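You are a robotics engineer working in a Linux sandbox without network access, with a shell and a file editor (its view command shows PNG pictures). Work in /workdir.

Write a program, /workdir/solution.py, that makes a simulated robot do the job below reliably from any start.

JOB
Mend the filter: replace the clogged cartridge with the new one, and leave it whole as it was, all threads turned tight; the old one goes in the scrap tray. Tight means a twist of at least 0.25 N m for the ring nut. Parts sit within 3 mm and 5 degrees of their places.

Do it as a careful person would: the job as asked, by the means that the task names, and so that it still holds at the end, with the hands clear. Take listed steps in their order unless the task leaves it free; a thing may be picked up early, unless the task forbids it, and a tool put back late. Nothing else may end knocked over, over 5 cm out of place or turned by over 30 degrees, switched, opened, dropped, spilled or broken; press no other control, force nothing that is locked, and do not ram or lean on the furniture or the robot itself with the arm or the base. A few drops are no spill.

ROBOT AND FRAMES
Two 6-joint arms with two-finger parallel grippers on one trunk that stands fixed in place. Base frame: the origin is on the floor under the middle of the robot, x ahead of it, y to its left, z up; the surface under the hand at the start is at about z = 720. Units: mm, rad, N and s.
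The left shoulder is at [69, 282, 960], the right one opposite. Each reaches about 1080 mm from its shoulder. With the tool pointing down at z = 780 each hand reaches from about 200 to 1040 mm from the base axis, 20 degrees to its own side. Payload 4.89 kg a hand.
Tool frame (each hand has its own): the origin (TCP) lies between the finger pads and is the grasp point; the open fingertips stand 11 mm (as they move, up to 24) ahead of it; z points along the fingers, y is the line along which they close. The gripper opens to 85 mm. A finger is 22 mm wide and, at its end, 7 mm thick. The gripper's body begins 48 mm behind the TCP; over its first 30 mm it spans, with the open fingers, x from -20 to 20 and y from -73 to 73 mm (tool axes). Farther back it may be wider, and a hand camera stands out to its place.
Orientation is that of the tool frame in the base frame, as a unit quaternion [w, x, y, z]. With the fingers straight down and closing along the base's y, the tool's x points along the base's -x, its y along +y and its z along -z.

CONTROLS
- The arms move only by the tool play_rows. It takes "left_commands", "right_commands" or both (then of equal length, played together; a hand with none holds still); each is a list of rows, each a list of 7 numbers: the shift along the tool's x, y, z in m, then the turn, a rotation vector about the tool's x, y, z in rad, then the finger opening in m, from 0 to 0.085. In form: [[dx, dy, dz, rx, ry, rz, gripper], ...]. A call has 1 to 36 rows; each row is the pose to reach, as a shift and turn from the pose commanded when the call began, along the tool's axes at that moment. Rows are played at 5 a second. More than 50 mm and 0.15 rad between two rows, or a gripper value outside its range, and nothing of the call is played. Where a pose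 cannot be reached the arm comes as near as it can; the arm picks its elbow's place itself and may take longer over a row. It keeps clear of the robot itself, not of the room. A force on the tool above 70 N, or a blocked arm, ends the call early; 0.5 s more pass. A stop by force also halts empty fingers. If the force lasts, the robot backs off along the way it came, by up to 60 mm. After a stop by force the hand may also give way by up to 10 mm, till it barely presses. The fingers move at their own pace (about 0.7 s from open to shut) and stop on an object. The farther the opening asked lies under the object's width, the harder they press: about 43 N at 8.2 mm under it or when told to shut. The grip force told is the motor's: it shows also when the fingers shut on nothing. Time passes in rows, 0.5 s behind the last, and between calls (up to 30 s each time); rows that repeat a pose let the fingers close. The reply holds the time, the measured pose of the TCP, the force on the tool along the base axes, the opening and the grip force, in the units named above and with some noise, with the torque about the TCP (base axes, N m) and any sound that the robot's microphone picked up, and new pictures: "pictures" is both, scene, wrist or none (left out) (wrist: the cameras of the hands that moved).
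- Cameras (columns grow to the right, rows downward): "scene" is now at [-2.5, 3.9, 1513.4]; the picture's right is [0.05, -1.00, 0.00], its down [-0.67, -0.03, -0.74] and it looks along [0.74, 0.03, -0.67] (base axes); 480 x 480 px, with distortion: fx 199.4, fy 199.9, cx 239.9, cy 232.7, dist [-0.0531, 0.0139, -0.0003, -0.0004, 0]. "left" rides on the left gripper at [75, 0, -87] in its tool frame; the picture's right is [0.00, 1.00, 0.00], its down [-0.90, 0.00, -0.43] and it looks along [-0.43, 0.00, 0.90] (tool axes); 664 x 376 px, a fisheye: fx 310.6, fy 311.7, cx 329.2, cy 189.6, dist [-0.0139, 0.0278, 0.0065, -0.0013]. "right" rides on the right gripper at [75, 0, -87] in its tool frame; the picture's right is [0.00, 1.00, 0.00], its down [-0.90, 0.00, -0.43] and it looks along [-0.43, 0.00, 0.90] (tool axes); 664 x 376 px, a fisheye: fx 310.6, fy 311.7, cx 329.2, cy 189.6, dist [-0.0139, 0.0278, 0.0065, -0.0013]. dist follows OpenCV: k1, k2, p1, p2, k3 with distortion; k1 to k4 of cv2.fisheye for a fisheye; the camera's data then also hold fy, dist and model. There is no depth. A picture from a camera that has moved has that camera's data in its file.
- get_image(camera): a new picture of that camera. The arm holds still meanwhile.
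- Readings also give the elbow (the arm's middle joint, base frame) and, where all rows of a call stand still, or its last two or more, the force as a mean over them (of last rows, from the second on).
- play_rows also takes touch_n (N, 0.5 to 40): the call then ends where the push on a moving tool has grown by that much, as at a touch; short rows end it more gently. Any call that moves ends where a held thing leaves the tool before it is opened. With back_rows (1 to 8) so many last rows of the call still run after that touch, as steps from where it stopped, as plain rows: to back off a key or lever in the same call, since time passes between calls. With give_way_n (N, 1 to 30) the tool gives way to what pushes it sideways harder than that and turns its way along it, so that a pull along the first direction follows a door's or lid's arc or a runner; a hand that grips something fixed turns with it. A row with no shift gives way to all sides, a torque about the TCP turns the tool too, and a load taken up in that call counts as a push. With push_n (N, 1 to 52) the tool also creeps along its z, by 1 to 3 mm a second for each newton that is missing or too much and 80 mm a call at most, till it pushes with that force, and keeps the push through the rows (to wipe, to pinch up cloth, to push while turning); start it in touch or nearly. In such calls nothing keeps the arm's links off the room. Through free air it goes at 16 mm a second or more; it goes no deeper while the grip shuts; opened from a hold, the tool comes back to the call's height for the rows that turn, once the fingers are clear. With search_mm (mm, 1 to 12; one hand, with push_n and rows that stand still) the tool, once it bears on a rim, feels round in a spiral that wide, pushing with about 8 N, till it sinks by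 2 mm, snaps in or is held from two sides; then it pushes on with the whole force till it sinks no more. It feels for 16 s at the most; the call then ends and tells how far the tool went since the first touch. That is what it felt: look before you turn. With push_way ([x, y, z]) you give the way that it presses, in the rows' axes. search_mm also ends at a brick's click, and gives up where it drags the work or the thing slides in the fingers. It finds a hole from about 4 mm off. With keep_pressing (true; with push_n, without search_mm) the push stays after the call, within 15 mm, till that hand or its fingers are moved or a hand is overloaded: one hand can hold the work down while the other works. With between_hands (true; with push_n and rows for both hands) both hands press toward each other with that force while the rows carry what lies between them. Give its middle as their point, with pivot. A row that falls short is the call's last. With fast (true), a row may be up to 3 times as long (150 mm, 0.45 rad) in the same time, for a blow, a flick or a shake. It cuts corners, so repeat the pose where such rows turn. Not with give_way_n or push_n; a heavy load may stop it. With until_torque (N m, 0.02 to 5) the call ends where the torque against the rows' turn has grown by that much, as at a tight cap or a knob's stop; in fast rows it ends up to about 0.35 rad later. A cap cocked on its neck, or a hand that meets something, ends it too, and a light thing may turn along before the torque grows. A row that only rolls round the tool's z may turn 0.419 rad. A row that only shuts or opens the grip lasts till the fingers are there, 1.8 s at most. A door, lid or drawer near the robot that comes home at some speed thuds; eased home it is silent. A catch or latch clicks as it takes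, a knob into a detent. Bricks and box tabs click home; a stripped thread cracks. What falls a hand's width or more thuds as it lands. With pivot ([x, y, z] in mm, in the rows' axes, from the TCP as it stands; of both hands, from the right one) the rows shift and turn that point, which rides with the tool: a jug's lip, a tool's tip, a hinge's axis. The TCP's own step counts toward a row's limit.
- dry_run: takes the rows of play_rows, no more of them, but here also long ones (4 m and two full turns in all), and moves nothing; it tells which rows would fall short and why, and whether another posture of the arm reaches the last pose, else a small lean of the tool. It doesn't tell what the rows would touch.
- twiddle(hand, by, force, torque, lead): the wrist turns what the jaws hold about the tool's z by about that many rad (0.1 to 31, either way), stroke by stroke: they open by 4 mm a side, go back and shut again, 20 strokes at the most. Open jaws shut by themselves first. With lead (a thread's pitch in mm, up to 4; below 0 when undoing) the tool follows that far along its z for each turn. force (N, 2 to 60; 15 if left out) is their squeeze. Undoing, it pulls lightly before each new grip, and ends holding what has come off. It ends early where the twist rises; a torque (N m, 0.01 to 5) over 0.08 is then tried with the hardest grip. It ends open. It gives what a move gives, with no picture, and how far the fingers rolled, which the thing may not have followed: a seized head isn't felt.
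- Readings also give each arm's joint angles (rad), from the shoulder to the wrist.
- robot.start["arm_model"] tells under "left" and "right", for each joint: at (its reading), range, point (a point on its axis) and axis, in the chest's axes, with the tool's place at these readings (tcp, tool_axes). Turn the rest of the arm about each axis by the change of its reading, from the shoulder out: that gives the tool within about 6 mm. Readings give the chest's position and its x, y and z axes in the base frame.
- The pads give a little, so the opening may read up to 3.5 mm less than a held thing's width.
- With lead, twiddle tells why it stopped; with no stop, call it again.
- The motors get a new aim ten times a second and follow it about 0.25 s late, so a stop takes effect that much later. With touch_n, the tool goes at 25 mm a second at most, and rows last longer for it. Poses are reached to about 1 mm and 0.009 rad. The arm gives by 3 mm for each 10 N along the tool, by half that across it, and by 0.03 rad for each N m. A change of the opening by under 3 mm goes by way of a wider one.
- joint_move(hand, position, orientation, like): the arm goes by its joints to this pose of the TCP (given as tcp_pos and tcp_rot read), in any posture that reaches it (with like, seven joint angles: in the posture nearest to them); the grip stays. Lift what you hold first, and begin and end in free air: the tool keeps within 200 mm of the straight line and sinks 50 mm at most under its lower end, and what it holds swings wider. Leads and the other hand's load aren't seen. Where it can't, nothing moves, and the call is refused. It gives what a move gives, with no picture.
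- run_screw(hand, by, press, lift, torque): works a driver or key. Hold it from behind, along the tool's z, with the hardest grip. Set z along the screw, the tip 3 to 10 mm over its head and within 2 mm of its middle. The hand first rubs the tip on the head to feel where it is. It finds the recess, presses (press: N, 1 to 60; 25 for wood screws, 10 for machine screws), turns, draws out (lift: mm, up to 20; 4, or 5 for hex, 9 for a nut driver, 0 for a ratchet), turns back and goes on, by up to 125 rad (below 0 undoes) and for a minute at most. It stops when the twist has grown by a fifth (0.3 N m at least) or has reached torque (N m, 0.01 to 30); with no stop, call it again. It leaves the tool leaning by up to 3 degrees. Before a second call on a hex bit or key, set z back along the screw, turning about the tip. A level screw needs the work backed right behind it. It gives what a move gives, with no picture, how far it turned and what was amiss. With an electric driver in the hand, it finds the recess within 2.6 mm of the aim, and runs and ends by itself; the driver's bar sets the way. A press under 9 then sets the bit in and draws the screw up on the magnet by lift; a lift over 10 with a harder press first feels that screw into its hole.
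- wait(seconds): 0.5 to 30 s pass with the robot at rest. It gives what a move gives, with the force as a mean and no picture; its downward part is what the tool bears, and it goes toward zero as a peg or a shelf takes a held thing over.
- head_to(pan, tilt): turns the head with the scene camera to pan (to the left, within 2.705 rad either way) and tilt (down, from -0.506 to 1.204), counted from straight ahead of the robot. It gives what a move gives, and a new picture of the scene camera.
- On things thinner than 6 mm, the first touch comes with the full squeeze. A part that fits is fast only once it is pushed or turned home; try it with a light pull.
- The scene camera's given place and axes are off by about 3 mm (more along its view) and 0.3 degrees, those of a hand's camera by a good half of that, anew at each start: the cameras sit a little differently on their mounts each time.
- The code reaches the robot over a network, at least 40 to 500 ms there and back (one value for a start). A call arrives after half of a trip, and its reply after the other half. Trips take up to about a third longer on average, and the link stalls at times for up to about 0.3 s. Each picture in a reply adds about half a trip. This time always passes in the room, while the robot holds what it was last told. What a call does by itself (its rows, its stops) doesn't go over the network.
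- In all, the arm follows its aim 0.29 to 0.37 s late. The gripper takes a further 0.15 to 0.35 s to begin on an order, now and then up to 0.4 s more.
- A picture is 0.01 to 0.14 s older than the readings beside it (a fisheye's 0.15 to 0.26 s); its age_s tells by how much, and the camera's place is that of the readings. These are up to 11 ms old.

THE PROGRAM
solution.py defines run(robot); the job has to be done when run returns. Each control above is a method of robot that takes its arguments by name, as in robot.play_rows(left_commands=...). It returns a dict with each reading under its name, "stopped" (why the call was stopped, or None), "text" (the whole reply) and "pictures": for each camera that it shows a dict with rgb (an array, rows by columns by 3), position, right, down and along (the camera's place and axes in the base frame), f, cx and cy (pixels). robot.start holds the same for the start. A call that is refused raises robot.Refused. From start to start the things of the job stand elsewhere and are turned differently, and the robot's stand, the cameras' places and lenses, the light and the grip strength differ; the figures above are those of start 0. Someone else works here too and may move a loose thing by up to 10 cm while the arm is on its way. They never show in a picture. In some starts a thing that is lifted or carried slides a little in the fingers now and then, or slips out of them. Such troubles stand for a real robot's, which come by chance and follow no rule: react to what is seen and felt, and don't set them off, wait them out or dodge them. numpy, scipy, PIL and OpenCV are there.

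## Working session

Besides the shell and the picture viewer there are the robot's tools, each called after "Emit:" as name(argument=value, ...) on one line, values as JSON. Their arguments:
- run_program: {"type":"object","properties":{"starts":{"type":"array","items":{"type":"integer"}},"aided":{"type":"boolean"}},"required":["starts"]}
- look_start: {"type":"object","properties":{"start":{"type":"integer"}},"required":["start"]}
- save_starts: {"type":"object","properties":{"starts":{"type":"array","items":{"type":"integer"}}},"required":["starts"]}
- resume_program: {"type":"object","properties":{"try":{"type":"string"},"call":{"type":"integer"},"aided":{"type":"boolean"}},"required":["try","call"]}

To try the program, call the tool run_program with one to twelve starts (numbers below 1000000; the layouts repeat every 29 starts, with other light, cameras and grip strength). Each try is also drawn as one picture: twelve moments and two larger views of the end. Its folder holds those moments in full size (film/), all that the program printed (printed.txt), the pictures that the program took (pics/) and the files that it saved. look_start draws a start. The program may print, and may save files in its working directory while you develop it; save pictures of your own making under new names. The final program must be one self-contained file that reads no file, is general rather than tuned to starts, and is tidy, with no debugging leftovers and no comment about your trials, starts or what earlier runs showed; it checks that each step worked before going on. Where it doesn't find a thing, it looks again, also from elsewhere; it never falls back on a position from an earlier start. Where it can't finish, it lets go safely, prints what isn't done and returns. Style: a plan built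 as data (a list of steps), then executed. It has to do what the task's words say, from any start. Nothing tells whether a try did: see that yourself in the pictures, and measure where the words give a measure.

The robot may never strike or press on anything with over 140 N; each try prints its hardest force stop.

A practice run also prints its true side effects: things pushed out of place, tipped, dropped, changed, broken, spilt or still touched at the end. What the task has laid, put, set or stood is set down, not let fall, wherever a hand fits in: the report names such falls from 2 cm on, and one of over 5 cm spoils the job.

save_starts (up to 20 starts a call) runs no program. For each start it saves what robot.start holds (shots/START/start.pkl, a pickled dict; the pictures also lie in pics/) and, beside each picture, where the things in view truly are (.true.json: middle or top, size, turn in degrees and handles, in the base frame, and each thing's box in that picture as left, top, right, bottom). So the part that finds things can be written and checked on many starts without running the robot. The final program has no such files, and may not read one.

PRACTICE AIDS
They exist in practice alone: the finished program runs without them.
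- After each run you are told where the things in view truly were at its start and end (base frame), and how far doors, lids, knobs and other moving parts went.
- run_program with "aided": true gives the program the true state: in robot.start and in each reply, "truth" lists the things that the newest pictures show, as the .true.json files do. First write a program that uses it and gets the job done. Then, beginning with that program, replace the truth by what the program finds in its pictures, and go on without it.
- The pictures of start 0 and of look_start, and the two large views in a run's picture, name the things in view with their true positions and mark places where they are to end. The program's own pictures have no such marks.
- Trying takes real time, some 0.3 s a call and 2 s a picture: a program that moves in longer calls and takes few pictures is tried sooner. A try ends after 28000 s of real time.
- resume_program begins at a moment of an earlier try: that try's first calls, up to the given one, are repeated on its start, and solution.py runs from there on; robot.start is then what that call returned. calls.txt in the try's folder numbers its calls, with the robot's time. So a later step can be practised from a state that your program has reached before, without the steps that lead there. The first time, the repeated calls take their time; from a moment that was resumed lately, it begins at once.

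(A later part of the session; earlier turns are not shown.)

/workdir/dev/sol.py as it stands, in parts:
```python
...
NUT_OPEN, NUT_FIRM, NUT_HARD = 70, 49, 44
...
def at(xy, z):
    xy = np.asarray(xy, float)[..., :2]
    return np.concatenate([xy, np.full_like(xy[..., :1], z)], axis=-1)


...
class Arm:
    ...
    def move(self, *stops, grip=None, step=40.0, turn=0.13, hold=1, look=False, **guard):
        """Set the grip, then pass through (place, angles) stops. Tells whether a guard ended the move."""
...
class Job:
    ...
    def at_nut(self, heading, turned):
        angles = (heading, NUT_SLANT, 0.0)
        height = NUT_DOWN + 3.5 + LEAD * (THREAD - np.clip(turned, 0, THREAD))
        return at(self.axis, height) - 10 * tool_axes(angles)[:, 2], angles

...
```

View /workdir/runs/015_start0/film.png

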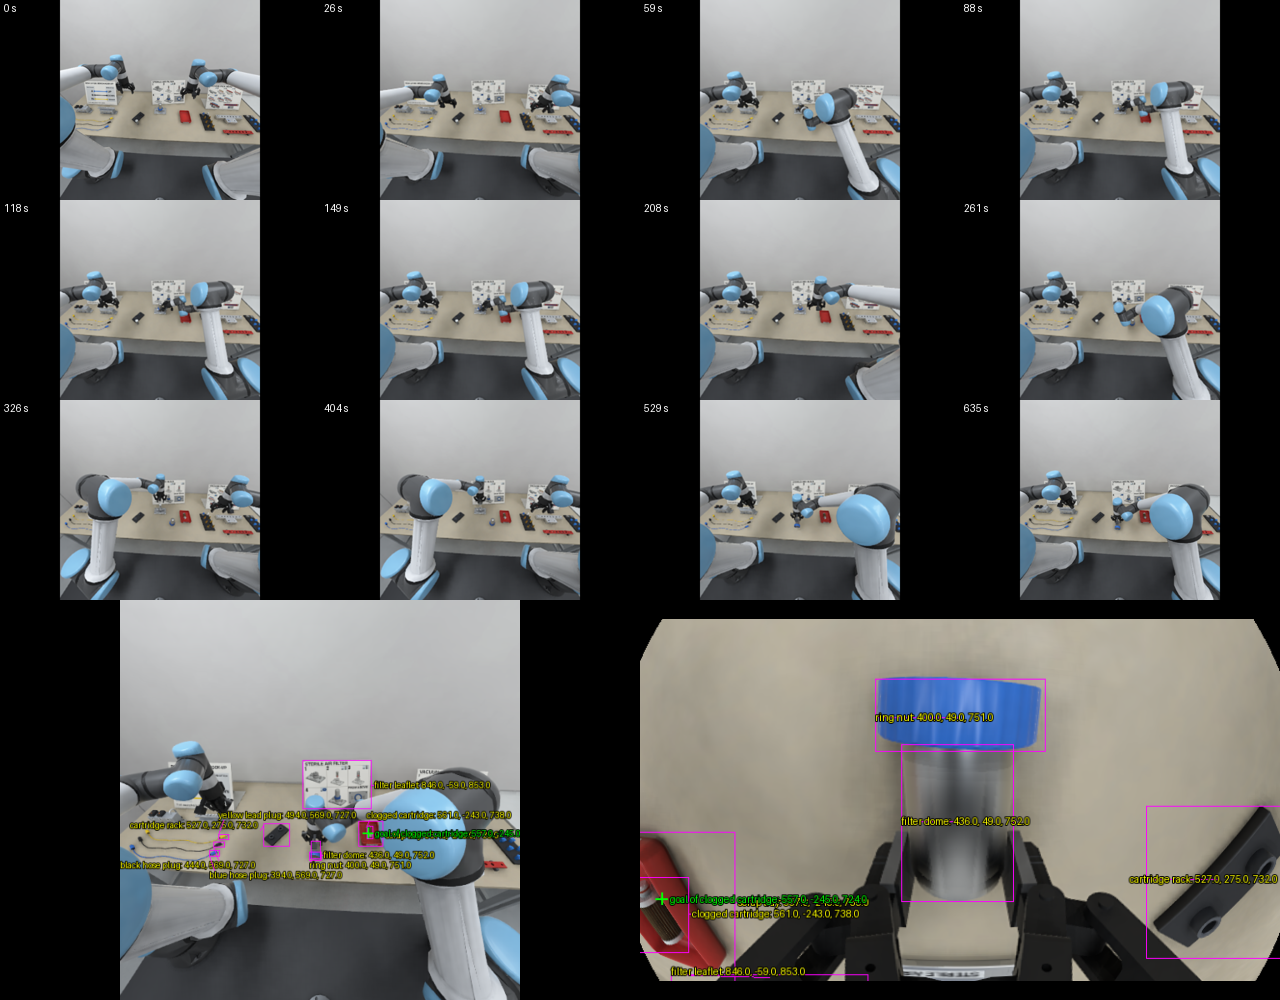

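```bash
cd /workdir; sed -n '/STEP stand/,/STEP push/p' runs/015_start0/log.txt | cut -c1-180 | grep -A2 "take" | head -50; ls runs/015_start0/pics | head -150 | tr '\n' ' '; cat dev/mont.py
```

```text
66 [215] r take_dome/take (633.3,35.4,885.4) d(0.6,0.4,-0.5) (-0.00,0.00,0.00) F(-0.4,-0.8,-0.1) Mz 0.01 op 71.2 0.1 
    HOVER dome with its ring nut 0.99 (3.0,0.0)
67 [217] r take/settle (632.3,35.2,884.5) d(0.9,0.8,-1.0) (0.01,0.00,0.00) F(-0.3,-0.5,-0.6) Mz 0.01 op 71.2 0.0 
68 [220] r take_dome/take (630.1,31.4,831.5) d(-0.9,-2.5,0.5) (-0.00,0.00,0.00) F(-0.3,0.1,0.6) Mz 0.02 op 71.2 0.1 
69 [222] r take_dome/take (630.1,33.4,831.9) d(-0.9,-0.5,0.9) (-0.00,0.00,0.01) F(-0.7,5.4,0.0) Mz 0.02 op 39.9 35.8 
70 [224] r take_dome/take (631.5,34.9,855.3) d(0.5,0.8,0.3) (-0.00,0.00,0.00) F(0.0,-0.5,-2.1) Mz 0.02 op 39.9 35.1 
       filter dome [634.0, 35.0, 835.0] -90.0 0 in tool (-2.5,0.1,20.3)
       ring nut [633.0, 36.0, 793.0] -38.0 0 in tool (-1.5,1.1,62.3)
71 [226] r take_dome/take (632.8,34.7,930.7) d(1.5,0.6,0.7) (-0.00,0.00,0.00) F(-0.2,0.0,-2.6) Mz 0.01 op 39.9 35.2 
       filter dome [635.0, 35.0, 911.0] -90.0 0 in tool (-2.2,0.3,19.7)
       ring nut [634.0, 36.0, 868.0] -38.0 0 in tool (-1.2,1.3,62.7)
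--
81 [251] r scrap_old_cartridge/take (623.7,33.6,872.3) d(-0.4,-3.3,-0.8) (-0.00,-0.90,0.00) F(0.5,0.1,-0.6) Mz -0.03 op 52.4 0.1 
    HOVER clogged cartridge 0.75 (-3.0,0.0)
82 [252] r take/settle (622.4,34.8,874.9) d(-0.0,-3.6,-0.5) (-0.00,-0.90,0.00) F(0.4,-1.0,0.5) Mz 0.0 op 52.4 0.1 
83 [255] r scrap_old_cartridge/take (620.1,35.2,817.9) d(-1.8,-3.4,-2.2) (-0.00,-0.91,0.00) F(0.6,-0.7,0.7) Mz -0.03 op 52.4 0.1 
84 [257] r scrap_old_cartridge/take (620.1,35.2,818.1) d(-1.8,-3.4,-2.0) (-0.00,-0.91,-0.00) F(0.0,0.1,0.7) Mz -0.05 op 27.9 34.9 
85 [259] r scrap_old_cartridge/take (620.9,36.9,843.8) d(-1.2,-1.8,-0.3) (-0.00,-0.91,0.00) F(-0.2,-0.2,0.6) Mz -0.04 op 27.9 35.4 ['heard: pop']
       clogged cartridge [633.0, 37.0, 827.0] -90.0 0 in tool (5.9,0.1,19.9)
86 [261] r scrap_old_cartridge/take (620.2,35.9,879.4) d(-2.1,-2.8,1.3) (-0.00,-0.91,-0.00) F(0.1,-0.1,-0.3) Mz 0.0 op 27.9 34.8 
       clogged cartridge [632.0, 36.0, 862.0] -90.0 0 in tool (6.5,0.2,20.0)
87 [264] r find_tray/look_from (575.1,-242.8,927.6) d(-2.6,-0.8,-1.8) (0.01,-0.00,0.00) F(-0.1,1.1,-0.4) Mz 0.02 op 27.6 41.5 
000_left.json 000_left.png 000_right.json 000_right.png 000_scene.json 000_scene.png 002_right.json 002_right.png 003_right.json 003_right.png 005_right.json 005_right.png 008_left.json 008_left.png 009_left.json 009_left.png 011_left.json 011_left.png 012_left.json 012_left.png 014_left.json 014_left.png 015_left.json 015_left.png 018_right.json 018_right.png 019_right.json 019_right.png 088_right.json 088_right.png 090_right.json 090_right.png 091_right.json 091_right.png 092_right.json 092_right.png 097_right.json 097_right.png 098_right.json 098_right.png 099_right.json 099_right.png 100_right.json 100_right.png 101_right.json 101_right.png 105_right.json 105_right.png 106_right.json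 106_right.png 107_right.json 107_right.png 108_right.json 108_right.png 110_right.json 110_right.png 114_right.json 114_right.png 115_right.json 115_right.png 117_right.json 117_right.png 118_right.json 118_right.png 119_right.json 119_right.png 120_right.json 120_right.png 123_right.json 123_right.png 125_right.json 125_right.png 126_right.json 126_right.png 128_left.json 128_left.png 129_left.json 129_left.png 130_left.json 130_left.png 135_left.json 135_left.png 136_left.json 136_left.png 137_left.json 137_left.png 138_left.json 138_left.png 140_left.json 140_left.png 141_left.json 141_left.png 142_left.json 142_left.png 143_left.json 143_left.png 144_left.json 144_left.png 145_left.json 145_left.png 146_left.json 146_left.png 157_left.json 157_left.png 158_left.json 158_left.png 160_left.json 160_left.png 165_left.json 165_left.png 166_left.json 166_left.png 167_left.json 167_left.png 168_left.json 168_left.png 170_left.json 170_left.png 171_left.json 171_left.png 172_left.json 172_left.png 182_left.json 182_left.png 183_left.json 183_left.png 184_left.json 184_left.png 188_left.json 188_left.png 189_left.json 189_left.png 191_left.json 191_left.png 192_left.json 192_left.png 193_left.json 193_left.png 194_left.json 194_left.png 195_left.json 195_left.png 204_left.json 204_left.png 205_left.json 205_left.png 206_left.json 206_left.png 210_left.json 210_left.png import sys
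from PIL import Image, ImageDraw
out=sys.argv[1]; cols=int(sys.argv[2]); sc=float(sys.argv[3]); fs=sys.argv[4:]
ims=[Image.open(f).convert('RGB') for f in fs]
w=int(max(i.width for i in ims)*sc); h=int(max(i.height for i in ims)*sc)
W=Image.new('RGB',(w*cols,h*((len(ims)+cols-1)//cols)))
for k,i in enumerate(ims):
    j=i.resize((int(i.width*sc),int(i.height*sc)),Image.LANCZOS)
    ImageDraw.Draw(j).text((3,3),'/'.join(fs[k].split('/')[-3:]),fill=(255,0,255))
    W.paste(j,(w*(k%cols),h*(k//cols)))
W.save(out)
```

```bash
cd /workdir; sed -n '/STEP push/,$p' runs/015_start1/log.txt | cut -c1-235 
```

```text
STEP push the new cartridge home errs (-2.9,1.1,4.2) (-1.2,-1.2,-0.2) turned 0.00
98 [272] r use/rest (432.0,-429.1,1001.7) d(0.8,2.2,-1.1) (-0.00,-0.00,-0.01) F(-0.1,-0.5,1.0) Mz 0.01 op 84.8 0.1 
99 [275] l inspect/look_from (425.7,245.2,895.1) d(-0.6,-0.1,0.6) (0.00,0.00,0.00) F(-0.9,-0.1,0.5) Mz -0.05 op 85.2 0.0 
100 [276] l inspect/look_from (426.2,323.8,896.8) d(0.1,0.0,2.4) (0.00,0.00,0.00) F(0.4,0.4,-0.5) Mz 0.01 op 85.2 0.1 
    FIT new cartridge 2 0.83 (443.50,284.75,756.25,0.00,1.57) err (-0.5,-0.2,-3.8)
101 [280] l take_standing/take (441.9,283.3,823.0) d(-1.5,-1.4,2.7) (0.00,0.00,0.00) F(1.4,0.2,-0.4) Mz -0.02 op 52.4 0.1 
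    HOVER new cartridge 0.93 (0.0,0.0)
102 [281] l take/settle (443.7,284.3,822.1) d(-1.3,-1.9,2.0) (0.00,0.00,0.00) F(-0.4,0.1,-0.7) Mz -0.02 op 52.4 0.0 
103 [284] l take_standing/take (444.2,284.6,766.9) d(-0.6,-2.0,1.2) (0.00,0.00,0.00) F(-0.3,0.1,-0.5) Mz 0.0 op 52.4 0.1 
104 [285] l take_standing/take (444.2,284.6,766.8) d(-0.6,-2.0,1.1) (0.00,0.00,0.00) F(0.5,-0.6,0.6) Mz -0.03 op 27.5 17.0 
105 [287] l take_standing/take (443.5,284.2,790.3) d(-1.3,-2.4,0.6) (0.00,0.00,0.00) F(-0.4,0.1,0.2) Mz 0.0 op 27.5 17.0 
       new cartridge [443.0, 284.0, 778.0] 171.0 0 in tool (0.5,-0.2,12.3)
106 [289] l take_standing/take (443.6,285.4,873.7) d(-1.2,-1.2,1.7) (0.00,0.00,0.00) F(0.0,0.2,0.5) Mz -0.01 op 27.5 17.0 
       new cartridge [443.0, 286.0, 861.0] 171.0 0 in tool (0.6,0.6,12.7)
107 [292] l insert/carry (632.3,84.3,872.2) d(-1.5,-2.0,0.9) (0.00,0.00,0.00) F(0.9,0.7,-0.9) Mz -0.04 op 27.5 17.1 
       new cartridge [632.0, 84.0, 860.0] 171.0 0 in tool (0.3,-0.3,12.2)
108 [293] l fit_new_cartridge/insert (632.6,85.3,849.9) d(-1.5,-1.8,-0.3) (0.00,0.00,0.00) F(0.4,0.2,-0.1) Mz 0.04 op 27.5 17.2 
       new cartridge [633.0, 85.0, 838.0] 171.0 0 in tool (-0.4,-0.3,11.9)
109 [295] l fit_new_cartridge/insert (633.3,84.4,835.2) d(-0.8,-2.5,0.9) (0.00,0.00,0.00) F(0.2,-0.1,0.1) Mz 0.03 op 27.5 16.9 
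       new cartridge [633.0, 84.0, 823.0] 171.0 0 in tool (0.3,-0.4,12.2)
110 [296] l insert/settle (632.3,86.2,835.2) d(-1.1,-1.4,0.9) (0.00,0.00,0.00) F(0.4,0.2,-0.6) Mz 0.0 op 27.5 16.6 
       new cartridge [632.0, 86.0, 823.0] 171.0 0 in tool (0.3,-0.2,12.2)
111 [297] l insert/settle (633.2,85.3,834.8) d(-0.5,-1.2,0.5) (0.00,0.00,0.00) F(-0.3,0.0,-0.3) Mz -0.01 op 27.5 17.3 
       new cartridge [633.0, 85.0, 823.0] 171.0 0 in tool (0.2,-0.3,11.8)
112 [302] l fit_new_cartridge/insert (632.9,84.6,813.3) d(-0.8,-1.9,-21.0) (0.00,0.01,0.01) F(-1.9,-0.4,0.5) Mz 0.01 op 27.5 16.9 ['heard: snap', 'stopped in row 2 (left hand): it sank and bears again, or is held from two sides; the co
       new cartridge [633.0, 85.0, 801.0] 170.0 2 in tool (-0.2,0.3,12.3)
113 [303] l insert/release (632.9,84.6,813.3) d(0.0,0.0,0.0) (0.00,0.01,0.01) F(0.5,-0.4,-1.0) Mz 0.04 op 50.7 0.1 
114 [305] l insert/release (631.8,84.8,895.5) d(-1.1,0.2,0.5) (0.00,0.00,0.01) F(0.4,0.3,0.1) Mz 0.01 op 50.7 0.0 
115 [307] l fit_new_cartridge/insert (632.1,84.6,874.7) d(-0.9,-0.3,0.2) (-0.00,0.01,-0.00) F(-0.4,-0.1,0.1) Mz -0.03 op 3.4 0.1 
116 [309] l fit_new_cartridge/insert (632.5,85.4,859.6) d(-0.4,-0.0,6.8) (0.00,-0.00,0.00) F(-0.5,0.5,-0.1) Mz 0.0 op 3.4 0.1 ['stopped in row 2 (left hand): the force on the tool changed by as much as was asked; the commanded pose now
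117 [311] l fit_new_cartridge/insert (632.0,86.4,859.3) d(-0.5,1.0,-0.3) (0.00,0.00,0.00) F(-4.3,3.7,22.2) Mz -0.02 op 0.0 1.6 
118 [312] l fit_new_cartridge/insert (633.2,85.9,870.3) d(1.2,-0.5,-9.0) (0.00,-0.00,-0.00) F(0.5,-0.2,0.3) Mz 0.0 op 2.2 0.0 
STEP put the dome and the nut back errs (-2.9,1.1,4.2) (-1.2,-1.2,-0.2) turned 0.00
119 [316] l use/rest (428.0,429.2,999.0) d(-1.6,-1.3,-11.2) (0.00,-0.00,-0.00) F(-0.1,-0.2,0.3) Mz 0.01 op 2.2 0.2 
120 [319] r inspect/look_from (457.9,-92.3,892.4) d(1.5,1.4,-4.9) (-0.00,0.00,0.00) F(0.4,0.1,0.0) Mz -0.03 op 84.8 0.0 
121 [321] r inspect/look_from (455.8,-12.2,897.1) d(-0.2,1.0,-3.0) (-0.00,-0.01,0.00) F(-0.2,-0.4,-0.5) Mz 0.0 op 84.8 0.1 
    FIT dome with its ring nut 2 0.88 (472.05,-51.87,731.25,0.00,1.57) err (-0.9,0.1,2.2)
122 [324] r take_dome/take (473.0,-51.0,836.5) d(1.0,1.7,-1.3) (0.01,0.00,0.00) F(0.0,0.1,0.1) Mz -0.02 op 71.1 0.0 
    HOVER dome with its ring nut 0.98 (3.0,0.0)
123 [325] r take/settle (471.9,-52.0,835.4) d(0.9,1.6,-0.9) (-0.00,0.00,-0.00) F(0.8,0.4,0.3) Mz -0.01 op 71.1 0.0 
124 [328] r take_dome/take (474.0,-51.6,777.4) d(2.7,1.8,-3.5) (-0.00,-0.01,0.00) F(0.5,0.1,-0.8) Mz 0.03 op 71.1 0.0 
125 [330] r take_dome/take (473.9,-51.7,777.5) d(2.6,1.7,-3.4) (-0.00,-0.01,0.00) F(-0.2,0.1,1.0) Mz 0.02 op 40.3 18.7 
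126 [332] r take_dome/take (472.8,-52.1,802.0) d(1.4,1.3,-2.9) (-0.00,-0.01,0.00) F(1.2,-0.6,-3.0) Mz 0.02 op 40.3 18.6 
       filter dome [471.0, -52.0, 786.0] -91.0 0 in tool (1.9,0.1,16.0)
       ring nut [471.0, -52.0, 744.0] -31.0 0 in tool (2.1,0.1,58.0)
127 [334] r take_dome/take (472.5,-53.4,917.5) d(0.6,0.2,-3.4) (-0.00,-0.01,0.00) F(0.2,-0.4,-2.2) Mz 0.01 op 40.3 18.0 
       filter dome [471.0, -53.0, 902.0] -91.0 0 in tool (1.6,0.4,15.5)
       ring nut [471.0, -53.0, 860.0] -31.0 0 in tool (1.8,0.4,57.5)
128 [336] r insert/carry (634.3,87.3,919.6) d(1.1,2.5,-1.0) (0.00,-0.01,0.00) F(0.4,-0.4,-1.5) Mz 0.0 op 40.3 19.0 
       filter dome [632.0, 87.0, 904.0] -91.0 0 in tool (2.4,-0.3,15.6)
       ring nut [633.0, 87.0, 862.0] -31.0 0 in tool (1.6,-0.3,57.6)
129 [338] r insert/settle (634.2,85.1,919.4) d(1.4,2.5,-1.2) (-0.00,0.00,-0.00) F(-0.1,-0.8,-2.2) Mz 0.01 op 40.3 18.4 
       filter dome [632.0, 85.0, 904.0] -91.0 0 in tool (2.1,-0.1,15.4)
       ring nut [633.0, 85.0, 861.0] -31.0 0 in tool (1.0,-0.1,58.4)
130 [339] r refit_dome/insert (633.1,84.0,860.6) d(1.0,1.3,-2.2) (-0.00,0.00,-0.00) F(0.6,0.6,-2.3) Mz 0.02 op 40.3 18.2 
       filter dome [631.0, 84.0, 845.0] -91.0 0 in tool (2.0,-0.0,15.6)
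       new cartridge [632.0, 85.0, 801.0] 170.0 1 in tool (0.9,1.0,59.6)
       ring nut [632.0, 84.0, 803.0] -31.0 0 in tool (0.9,-0.0,57.6)
131 [340] r insert/settle (633.3,85.0,861.3) d(0.5,1.2,-2.5) (0.01,-0.01,-0.00) F(0.1,-0.6,-1.9) Mz -0.01 op 40.3 18.2 
       filter dome [631.0, 85.0, 846.0] -90.0 0 in tool (2.4,0.0,15.3)
       new cartridge [632.0, 85.0, 801.0] 170.0 1 in tool (1.7,0.0,60.3)
       ring nut [632.0, 85.0, 803.0] -31.0 0 in tool (1.6,0.0,58.3)
132 [342] r refit_dome/insert (633.6,85.0,844.3) d(0.3,1.1,-2.9) (-0.00,0.00,-0.00) F(-0.9,0.2,-2.6) Mz 0.02 op 40.3 18.0 
       filter dome [632.0, 85.0, 829.0] -91.0 0 in tool (1.5,-0.0,15.3)
       new cartridge [632.0, 85.0, 801.0] 170.0 1 in tool (1.4,-0.0,43.3)
       ring nut [632.0, 85.0, 786.0] -31.0 0 in tool (1.4,-0.0,58.3)
133 [354] r refit_dome/insert (634.1,83.5,826.5) d(0.8,-0.4,-20.7) (0.00,0.00,0.02) F(-0.3,0.7,-0.9) Mz -0.01 op 40.3 18.4 ['stopped in row 2 (right hand): it sank and bears again, or is held from two sides; the commanded pose is now t
       filter dome [632.0, 84.0, 812.0] -91.0 1 in tool (2.0,0.2,14.5)
       new cartridge [632.0, 85.0, 801.0] 170.0 1 in tool (2.0,1.0,25.5)
       ring nut [632.0, 85.0, 777.0] -31.0 0 in tool (1.9,0.5,49.5)
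134 [355] r insert/release (634.1,83.5,826.5) d(0.0,0.0,0.0) (0.00,0.00,0.02) F(-0.7,-1.0,-0.4) Mz 0.0 op 62.5 0.1 
135 [356] r insert/release (636.3,84.5,896.3) d(2.2,1.0,1.3) (0.00,0.00,0.02) F(1.0,1.7,-0.2) Mz 0.02 op 62.5 0.0 
136 [359] r refit_dome/insert (632.1,84.9,892.7) d(2.4,0.8,0.0) (0.00,0.00,0.00) F(0.1,-0.1,0.6) Mz -0.01 op 2.1 0.0 
137 [360] r refit_dome/insert (631.6,84.1,878.0) d(2.0,-0.1,6.0) (0.00,-0.01,-0.01) F(-0.2,-0.7,1.0) Mz -0.01 op 2.1 0.0 ['stopped in row 2 (right hand): the force on the tool changed by as much as was asked; the commanded pose now l']
138 [362] r refit_dome/insert (631.5,84.6,877.9) d(-0.1,0.5,-0.1) (0.00,-0.01,-0.01) F(-1.5,-1.0,12.1) Mz 0.01 op 1.6 1.3 
139 [363] r refit_dome/insert (632.2,83.7,892.1) d(0.7,-0.9,-5.8) (0.00,-0.01,-0.01) F(0.0,0.4,-0.3) Mz 0.02 op 2.3 0.1 
STEP turn the ring nut tight errs (-2.9,1.1,4.2) (-1.2,-1.2,-0.2) turned 0.00
140 [368] r tighten_nut/reach_nut (630.4,77.2,895.5) d(0.1,-1.0,-5.3) (1.44,-0.91,0.01) F(0.4,0.4,0.2) Mz 0.04 op 78.4 0.0 
141 [370] r tighten_nut/reach_nut (631.3,77.3,816.5) d(0.1,-1.1,-5.5) (1.44,-0.91,0.01) F(-1.2,0.1,0.1) Mz -0.01 op 78.4 0.0 
142 [372] r tighten_nut/reach_nut (631.2,77.9,786.5) d(0.1,-0.6,-5.7) (1.46,-0.91,-0.01) F(-0.5,-0.1,0.7) Mz 0.04 op 78.4 0.1 
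143 [374] r tighten_nut/stroke (631.3,77.8,786.6) d(0.4,-0.1,-5.8) (1.45,-0.91,0.01) F(0.7,0.9,-0.9) Mz 0.01 op 70.2 0.0 
144 [377] r tighten_nut/stroke (625.1,82.4,786.2) d(1.0,-0.1,-5.9) (0.34,-0.91,0.00) F(3.3,4.9,0.0) Mz 0.04 op 56.0 12.5 
145 [381] r tighten_nut/stroke (630.7,78.0,786.4) d(-0.2,-0.2,-5.4) (1.46,-0.90,-0.01) F(0.5,-0.7,0.7) Mz 0.0 op 70.2 0.0 
146 [384] r tighten_nut/stroke (625.2,82.5,785.9) d(0.5,-0.1,-5.4) (0.36,-0.91,-0.01) F(4.2,3.8,0.2) Mz 0.04 op 56.1 12.6 
147 [388] r tighten_nut/stroke (630.8,77.5,785.3) d(-0.7,-0.6,-5.5) (1.43,-0.91,0.02) F(0.4,-0.1,-0.2) Mz 0.0 op 70.5 0.0 
148 [392] r tighten_nut/stroke (625.0,82.0,784.9) d(-0.2,-0.9,-6.0) (0.35,-0.91,0.00) F(0.6,-0.4,0.4) Mz -0.02 op 55.6 12.4 
149 [395] r tighten_nut/stroke (631.7,77.0,785.4) d(0.5,-1.2,-6.1) (1.45,-0.90,0.01) F(0.0,-0.3,-0.3) Mz -0.01 op 70.0 0.1 
150 [399] r tighten_nut/stroke (624.7,82.4,785.2) d(0.7,-1.2,-5.8) (0.34,-0.91,0.00) F(6.2,-1.2,-0.1) Mz 0.01 op 54.7 12.0 
151 [403] r tighten_nut/stroke (631.2,78.4,784.2) d(-0.5,-0.1,-6.2) (1.45,-0.91,-0.00) F(-0.1,0.4,0.0) Mz -0.02 op 70.4 0.0 
152 [406] r tighten_nut/stroke (625.7,82.7,783.9) d(0.7,0.3,-6.8) (0.35,-0.91,-0.00) F(3.7,3.7,0.2) Mz 0.06 op 55.4 12.3 
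153 [410] r tighten_nut/stroke (631.1,76.5,784.9) d(-0.1,-1.2,-6.1) (1.44,-0.90,0.01) F(0.1,0.4,-0.6) Mz -0.03 op 69.9 0.0 
154 [414] r tighten_nut/stroke (624.1,81.9,784.7) d(-0.5,-1.7,-5.5) (0.35,-0.91,0.01) F(2.2,-1.8,1.7) Mz -0.02 op 56.1 12.3 
155 [418] r tighten_nut/stroke (631.1,78.5,784.0) d(-0.7,-0.2,-5.9) (1.46,-0.90,-0.00) F(0.1,-0.3,-0.8) Mz 0.03 op 70.2 0.0 
156 [421] r tighten_nut/stroke (625.8,82.8,783.4) d(0.6,0.2,-6.1) (0.35,-0.91,-0.00) F(6.4,5.0,0.5) Mz 0.01 op 55.9 12.1 
157 [425] r tighten_nut/stroke (631.5,78.1,783.0) d(-0.5,0.1,-6.3) (1.44,-0.91,0.01) F(0.2,0.0,0.9) Mz -0.02 op 70.5 0.1 
158 [428] r tighten_nut/stroke (625.4,82.4,782.8) d(0.4,0.1,-6.7) (0.35,-0.91,0.00) F(4.2,4.4,0.1) Mz 0.04 op 55.4 12.2 
159 [432] r tighten_nut/stroke (630.8,77.3,784.2) d(-0.8,-0.6,-5.4) (1.45,-0.90,-0.01) F(0.4,0.4,0.3) Mz -0.01 op 70.1 0.0 
160 [436] r tighten_nut/stroke (624.5,82.2,783.7) d(-0.8,-0.8,-4.4) (0.35,-0.91,0.00) F(0.2,1.0,3.3) Mz 0.01 op 54.7 12.3 
161 [440] r tighten_nut/stroke (630.7,77.1,782.4) d(-0.9,-1.0,-5.5) (1.45,-0.91,-0.00) F(-0.1,-0.3,-0.3) Mz -0.01 op 70.4 0.0 
162 [443] r tighten_nut/stroke (624.4,82.2,782.1) d(-1.0,-1.2,-5.7) (0.35,-0.91,-0.00) F(-0.1,-2.7,-0.1) Mz 0.02 op 55.8 13.1 
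163 [447] r tighten_nut/stroke (631.5,77.3,782.4) d(-0.4,-0.8,-5.7) (1.45,-0.91,0.00) F(-0.6,-0.5,-0.8) Mz 0.0 op 70.2 0.1 
164 [450] r tighten_nut/stroke (624.9,82.4,781.9) d(-0.0,-0.7,-5.7) (0.34,-0.91,0.01) F(4.3,1.2,1.6) Mz 0.06 op 55.9 12.6 
165 [454] r tighten_nut/stroke (632.1,77.8,782.2) d(0.2,-0.5,-5.5) (1.45,-0.90,-0.00) F(0.0,-0.7,0.2) Mz 0.01 op 70.2 0.2 
166 [458] r tighten_nut/stroke (625.3,82.6,781.9) d(1.0,-0.3,-5.0) (0.35,-0.91,0.00) F(5.8,1.4,2.6) Mz 0.03 op 56.1 12.4 
167 [462] r tighten_nut/stroke (630.6,77.7,781.5) d(-0.6,-0.2,-5.1) (1.44,-0.90,0.01) F(0.0,0.1,-0.9) Mz 0.02 op 70.3 0.0 
168 [465] r tighten_nut/stroke (624.7,82.3,781.1) d(-0.4,-0.2,-5.0) (0.35,-0.91,0.01) F(5.1,3.4,2.3) Mz 0.06 op 55.6 12.7 
169 [469] r tighten_nut/stroke (631.9,77.0,780.7) d(-0.6,-1.1,-5.4) (1.44,-0.90,0.01) F(-0.8,-0.5,0.8) Mz 0.0 op 69.8 0.0 
170 [473] r tighten_nut/stroke (624.7,82.4,780.0) d(-0.4,-1.1,-5.9) (0.35,-0.91,0.00) F(2.4,-2.8,1.0) Mz -0.01 op 54.9 12.2 
171 [476] r tighten_nut/stroke (630.6,77.2,781.0) d(-1.2,-0.8,-5.7) (1.46,-0.91,-0.00) F(-0.4,-0.8,1.4) Mz 0.01 op 70.4 0.1 
172 [480] r tighten_nut/stroke (624.6,82.4,780.4) d(-1.1,-0.7,-5.4) (0.35,-0.91,0.00) F(-3.0,-2.5,0.9) Mz -0.01 op 55.3 12.1 
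173 [483] r tighten_nut/stroke (631.0,77.3,780.3) d(-0.2,-0.2,-5.8) (1.45,-0.90,0.00) F(0.2,-0.3,-0.1) Mz 0.02 op 69.7 0.0 
174 [487] r tighten_nut/stroke (624.3,82.3,779.8) d(-0.4,-0.3,-5.7) (0.35,-0.91,0.00) F(0.5,1.0,0.2) Mz -0.02 op 55.5 13.1 
175 [490] r tighten_nut/stroke (631.3,76.9,780.2) d(-0.1,-0.6,-5.2) (1.45,-0.91,-0.00) F(0.5,0.1,-0.6) Mz 0.03 op 70.4 0.1 
176 [495] r tighten_nut/stroke (624.2,82.1,780.0) d(-0.4,-0.9,-4.5) (0.35,-0.91,-0.01) F(2.6,1.6,2.5) Mz 0.03 op 56.2 12.3 
177 [499] r tighten_nut/stroke (631.6,77.7,778.2) d(-0.2,-0.7,-5.8) (1.43,-0.91,0.02) F(-0.3,-0.2,-0.4) Mz 0.01 op 70.4 0.0 
178 [502] r tighten_nut/stroke (629.0,78.6,778.9) d(4.3,-4.5,-6.0) (1.13,-0.90,-0.00) F(-0.4,0.8,0.3) Mz -0.25 op 55.0 11.4 ['stopped in row 7 (right hand): the torque grew by the amount asked; the commanded pose is now the measured on
179 [504] r nut_is_tight/stroke (628.3,77.5,779.0) d(-0.4,-0.4,-0.2) (1.16,-0.90,-0.00) F(-0.3,0.6,0.2) Mz 0.03 op 70.5 0.0 
180 [505] r tighten_nut/nut_is_tight (628.7,77.1,779.2) d(0.0,-0.8,0.0) (1.16,-0.90,-0.01) F(2.5,-1.5,0.5) Mz 0.29 op 55.2 20.7 
181 [508] r nut_is_tight/stroke (628.0,78.6,779.3) d(1.5,-1.6,0.0) (0.99,-0.91,0.00) F(-0.7,1.5,0.5) Mz 0.17 op 54.9 20.6 ['stopped in row 10 (right hand): the torque grew by the amount asked; the commanded pose is now the measured on'
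182 [511] r tighten_nut/leave_nut (628.2,78.7,894.5) d(0.2,0.1,-0.5) (1.00,-0.91,-0.00) F(-0.1,-0.5,0.4) Mz 0.0 op 70.2 0.1 
STEP take the hands clear errs (-2.9,1.1,4.2) (-1.2,-1.2,-0.2) turned 19.16
183 [515] r clear_hands/rest (428.6,-429.1,999.0) d(2.3,-0.5,-1.9) (0.00,0.00,0.00) F(-0.3,-0.2,0.2) Mz -0.03 op 70.2 0.0 
```

```bash
cd /workdir; ls runs/015_start0/pics | grep png | sed -n 75,140p | tr '\n' ' '; P=runs/015_start0/pics; python3 dev/mont.py m.png 3 0.7 $P/099_right.png $P/100_right.png $P/117_right.png $P/118_right.png $P/135_left.png $P/136_left.png
```

```text
210_left.png 211_left.png 212_left.png 214_left.png 215_left.png 216_left.png 217_left.png 218_left.png 227_right.png 228_right.png 229_right.png 232_right.png 233_right.png 234_right.png 235_right.png 236_right.png 237_right.png 239_right.png 240_right.png 241_right.png 242_right.png 243_right.png 244_right.png 246_right.png 247_right.png 248_right.png 249_right.png 250_right.png 251_right.png 252_right.png 253_right.png 254_right.png 255_right.png 256_right.png 258_right.png 259_right.png 260_right.png 261_right.png 262_right.png 263_right.png 264_right.png 265_right.png 266_right.png 267_right.png 268_right.png 269_right.png 271_right.png 272_right.png 273_right.png 274_right.png 275_right.png 276_right.png 277_right.png 278_right.png 279_right.png 280_right.png 281_right.png 282_right.png 283_right.png 285_right.png 286_right.png 287_right.png 288_right.png 289_right.png 
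```

View /workdir/m.png

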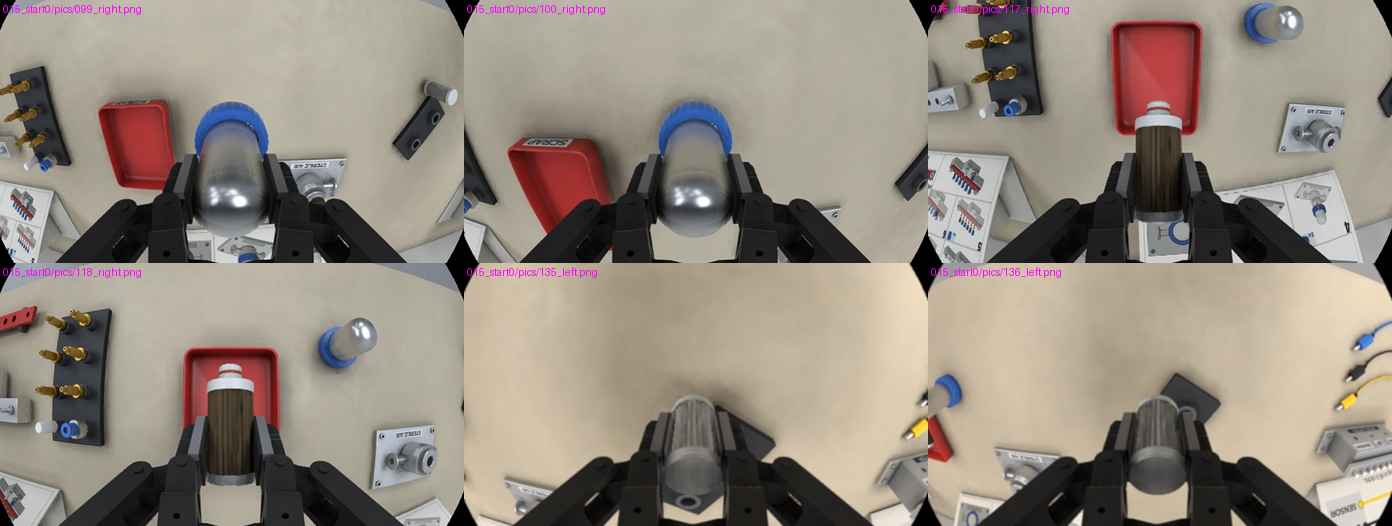

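```bash
cd /workdir; cat > dev/e1.py <<'E'

def run(robot):
    job = Job(robot); arm = job.right
    job.axis = np.array([632.2, 84.9]); job.turned = 19.0
    def show(tag):
        t = [x for x in arm.reply.get('truth') or [] if x['name'] == 'ring nut']
        twist = arm.moment[2] + np.cross((arm.position - at(job.axis, 0)) / 1000, arm.force)[2]
        print(tag, 'head %.3f' % arm.angles[0], 'F', arm.force, 'M', arm.moment, 'twist %.2f' % twist, arm.opening, t and t[0]['yaw'], (arm.reply['stopped'] or '')[:60])
    arm.move(grip=NUT_HARD, look=True); show('grip')
    for k in range(3):
        arm.move(hold=5); show('still')
    for k in range(10):
        arm.move(job.at_nut(arm.angles[0] - 0.035, 19), hold=4, look=True); show('turn')
    for k in range(3):
        arm.move(hold=5); show('still')
    print(arm.reply['text'][-900:])
    arm.move(grip=NUT_OPEN, look=True); show('open')
    arm.move(grip=NUT_HARD, look=True); show('grip')
    for k in range(12):
        arm.move(job.at_nut(arm.angles[0] + 0.02, 19), hold=4, look=True); show('back')
E
cat dev/sol.py dev/e1.py > solution.py
```

```text
(no output)
```

Emit:
resume_program(try="015_start1", call=179, aided=true)

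```text
start 1: the program ran to its end; ended at 556 s after 31 calls; force stops 0; side effects: filter ring is still touched; picture: runs/016_start1/film.png
truly, at the start (base frame, mm): filter dome middle [632.0, 85.0, 812.0], turned -90.0 degrees; new cartridge middle [444.0, 285.0, 754.0], turned 171.0 degrees; ring nut middle [632.0, 85.0, 769.0], turned -90.0 degrees; scrap tray top [557.0, -195.0, 724.0], turned -90.0 degrees; scrap tray middle [557.0, -195.0, 735.0], turned -90.0 degrees; cartridge rack middle [461.0, 352.0, 732.0], turned -59.0 degrees; brass stem middle [532.0, -400.0, 759.0], turned -90.0 degrees; air coupling middle [582.0, -400.0, 757.0], turned -90.0 degrees; brass stem middle [482.0, -400.0, 759.0], turned -90.0 degrees; filter leaflet middle [795.0, 129.0, 853.0], turned -86.0 degrees; brass stem middle [432.0, -400.0, 759.0], turned -90.0 degrees; yellow lead plug middle [494.0, 619.0, 727.0], turned -146.0 degrees; exhaust silencer middle [582.0, -450.0, 758.0], turned -90.0 degrees; brass stem middle [532.0, -450.0, 759.0], turned -90.0 degrees; brass stem middle [482.0, -450.0, 759.0], turned -90.0 degrees; stem rack middle [507.0, -425.0, 733.0], turned -90.0 degrees
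truly, at the end (base frame, mm): filter dome middle [632.0, 85.0, 812.0], turned -90.0 degrees; new cartridge middle [632.0, 85.0, 801.0], turned 171.0 degrees; ring nut middle [632.0, 85.0, 769.0], turned -40.0 degrees; scrap tray top [557.0, -195.0, 724.0], turned -90.0 degrees; filter leaflet middle [795.0, 129.0, 853.0], turned -86.0 degrees; cartridge rack middle [461.0, 352.0, 732.0], turned -59.0 degrees; scrap tray middle [557.0, -195.0, 735.0], turned -90.0 degrees; black hose plug middle [444.0, 619.0, 727.0], turned -146.0 degrees; blue hose plug middle [394.0, 619.0, 727.0], turned -146.0 degrees; yellow lead plug middle [494.0, 619.0, 727.0], turned -146.0 degrees
t 0.49 56.2 -52.0 
turn head 1.016 F [-0.1  1.4  4.5] M [ 0.1  -0.04  0.15] twist 0.14 56.2 -52.0 
turn head 0.980 F [-2.6 -0.2  5. ] M [0.11 0.17 0.15] twist 0.13 55.7 -52.0 
turn head 0.939 F [-4.6 -2.6  7.5] M [ 0.1  -0.1   0.05] twist 0.03 55.7 -52.0 
still head 0.940 F [-5.  -1.3  7. ] M [0.12 0.34 0.34] twist 0.31 55.7 -52.0 
still head 0.935 F [-4.5 -2.3  6. ] M [0.1  0.27 0.39] twist 0.37 55.7 -52.0 
still head 0.935 F [-3.5 -2.4  6.7] M [ 0.3   0.27 -0.01] twist -0.02 55.7 -52.0 
time: 529.6
left_tcp_pos: [424.5, 429.8, 995.6]
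left_tcp_rot: [0.003, -0.002, 1.0, -0.003]
left_force: [0.3, -0.3, 0.6]
left_mean force: [-0.05, -0.16, -0.01]
left_moment: [0.0, -0.03, -0.01]
left_opening: 2.1
left_grip_force: 0.0
left_joint angles: [-0.41, -0.318, 0.0, 2.217, 1.901, 1.562, -0.407]
left_elbow: [-58.7, 358.2, 1365.6]
right_tcp_pos: [626.5, 77.3, 779.7]
right_tcp_rot: [0.392, -0.405, 0.802, 0.198]
right_force: [-3.5, -2.4, 6.7]
right_mean force: [-5.01, -1.7, 6.16]
right_moment: [0.3, 0.27, -0.01]
right_opening: 55.7
right_grip_force: 20.5
right_joint angles: [0.41, 0.92, 0.0, 1.834, 3.592, 1.164, -0.34]
right_elbow: [368.7, -278.8, 1221.1]
right joints allow a turn about the tool's z of: [3.316, -2.618]
chest position: [-0.2, -0.1, 960.0]
chest axes: [[1.0, 0.0, 0.0002], [0.0, 1.0, 0.0001], [-0.0002, -0.0001, 1.0]]
head pan, tilt: [-0.003, 0.916]
open head 0.935 F [ 0.3  0.6 -0.7] M [ 0.   -0.02 -0.02] twist -0.02 69.9 -52.0 
grip head 0.931 F [-1.1 -0.8  0. ] M [0.08 0.27 0.43] twist 0.43 55.6 -52.0 
back head 0.942 F [-11.2  -6.8   7.8] M [-0.02  0.14 -0.2 ] twist -0.25 55.6 -52.0 
back head 0.955 F [-1.8  2.4  2.3] M [-0.18 -0.2  -0.18] twist -0.21 55.6 -51.0 
back head 0.971 F [-5.6 -1.9  4.1] M [ 0.07  0.39 -0.34] twist -0.37 55.6 -51.0 
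back head 0.992 F [-4.6 -0.8  0.9] M [-0.08  0.1  -0.23] twist -0.26 55.6 -50.0 
back head 1.013 F [-4.8 -2.7 -0.2] M [-0.04 -0.08 -0.12] twist -0.14 55.6 -49.0 
back head 1.040 F [-2.2 -2.   0.7] M [-0.05 -0.06  0.1 ] twist 0.09 55.6 -48.0 
back head 1.063 F [-2.9 -1.3  2. ] M [-0.06 -0.16 -0.39] twist -0.41 55.6 -46.0 
back head 1.085 F [-2.7 -2.6  3.1] M [-0.07  0.3  -0.07] twist -0.08 55.6 -45.0 
back head 1.111 F [-0.8 -4.   2. ] M [-0.16  0.08 -0.27] twist -0.26 55.6 -44.0 
back head 1.136 F [-2.1  0.2 -1. ] M [ 0.05 -0.32 -0.1 ] twist -0.12 55.6 -42.0 
back head 1.153 F [-7.1 -4.1  0.4] M [-0.21  0.16  0.05] twist 0.01 55.6 -41.0 
back head 1.175 F [-4.6 -1.6 -0.6] M [-0.2  -0.06 -0.03] twist -0.06 55.6 -40.0
```

```bash
cd /workdir; head -16 runs/016_start1/printed.txt
```

```text
grip head 1.278 F [ 2.6 -1.3  0.4] M [ 0.08 -0.02 -0.17] twist -0.14 55.6 -47.0 
still head 1.278 F [ 3.  -0.9  0.9] M [-0.17 -0.11 -0.1 ] twist -0.07 55.6 -47.0 
still head 1.278 F [ 2.7 -1.9  1.1] M [-0.11 -0.05  0.  ] twist 0.03 55.6 -47.0 
still head 1.277 F [ 2.8 -1.4 -0.2] M [ 0.12 -0.12  0.17] twist 0.20 55.6 -47.0 
turn head 1.269 F [-3.6 -3.5  6. ] M [-0.1  -0.22  0.26] twist 0.24 55.6 -48.0 
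turn head 1.247 F [-3.7 -5.   3.7] M [-0.3  -0.46  0.53] twist 0.51 55.6 -49.0 
turn head 1.210 F [ 0.8 -2.6  4.4] M [-0.07 -0.38  0.44] twist 0.45 55.6 -49.0 
turn head 1.167 F [2.3 0.  5.2] M [0.14 0.09 0.76] twist 0.78 55.6 -50.0 
turn head 1.131 F [-0.3 -2.3  6.5] M [-0.03 -0.34  0.57] twist 0.58 56.2 -51.0 
turn head 1.089 F [-2.9 -0.3  5.6] M [ 0.02 -0.23  0.59] twist 0.57 56.2 -52.0 
turn head 1.048 F [-1.3 -2.9  7.2] M [0.14 0.26 0.49] twist 0.49 56.2 -52.0 
turn head 1.016 F [-0.1  1.4  4.5] M [ 0.1  -0.04  0.15] twist 0.14 56.2 -52.0 
turn head 0.980 F [-2.6 -0.2  5. ] M [0.11 0.17 0.15] twist 0.13 55.7 -52.0 
turn head 0.939 F [-4.6 -2.6  7.5] M [ 0.1  -0.1   0.05] twist 0.03 55.7 -52.0 
still head 0.940 F [-5.  -1.3  7. ] M [0.12 0.34 0.34] twist 0.31 55.7 -52.0 
still head 0.935 F [-4.5 -2.3  6. ] M [0.1  0.27 0.39] twist 0.37 55.7 -52.0 
```

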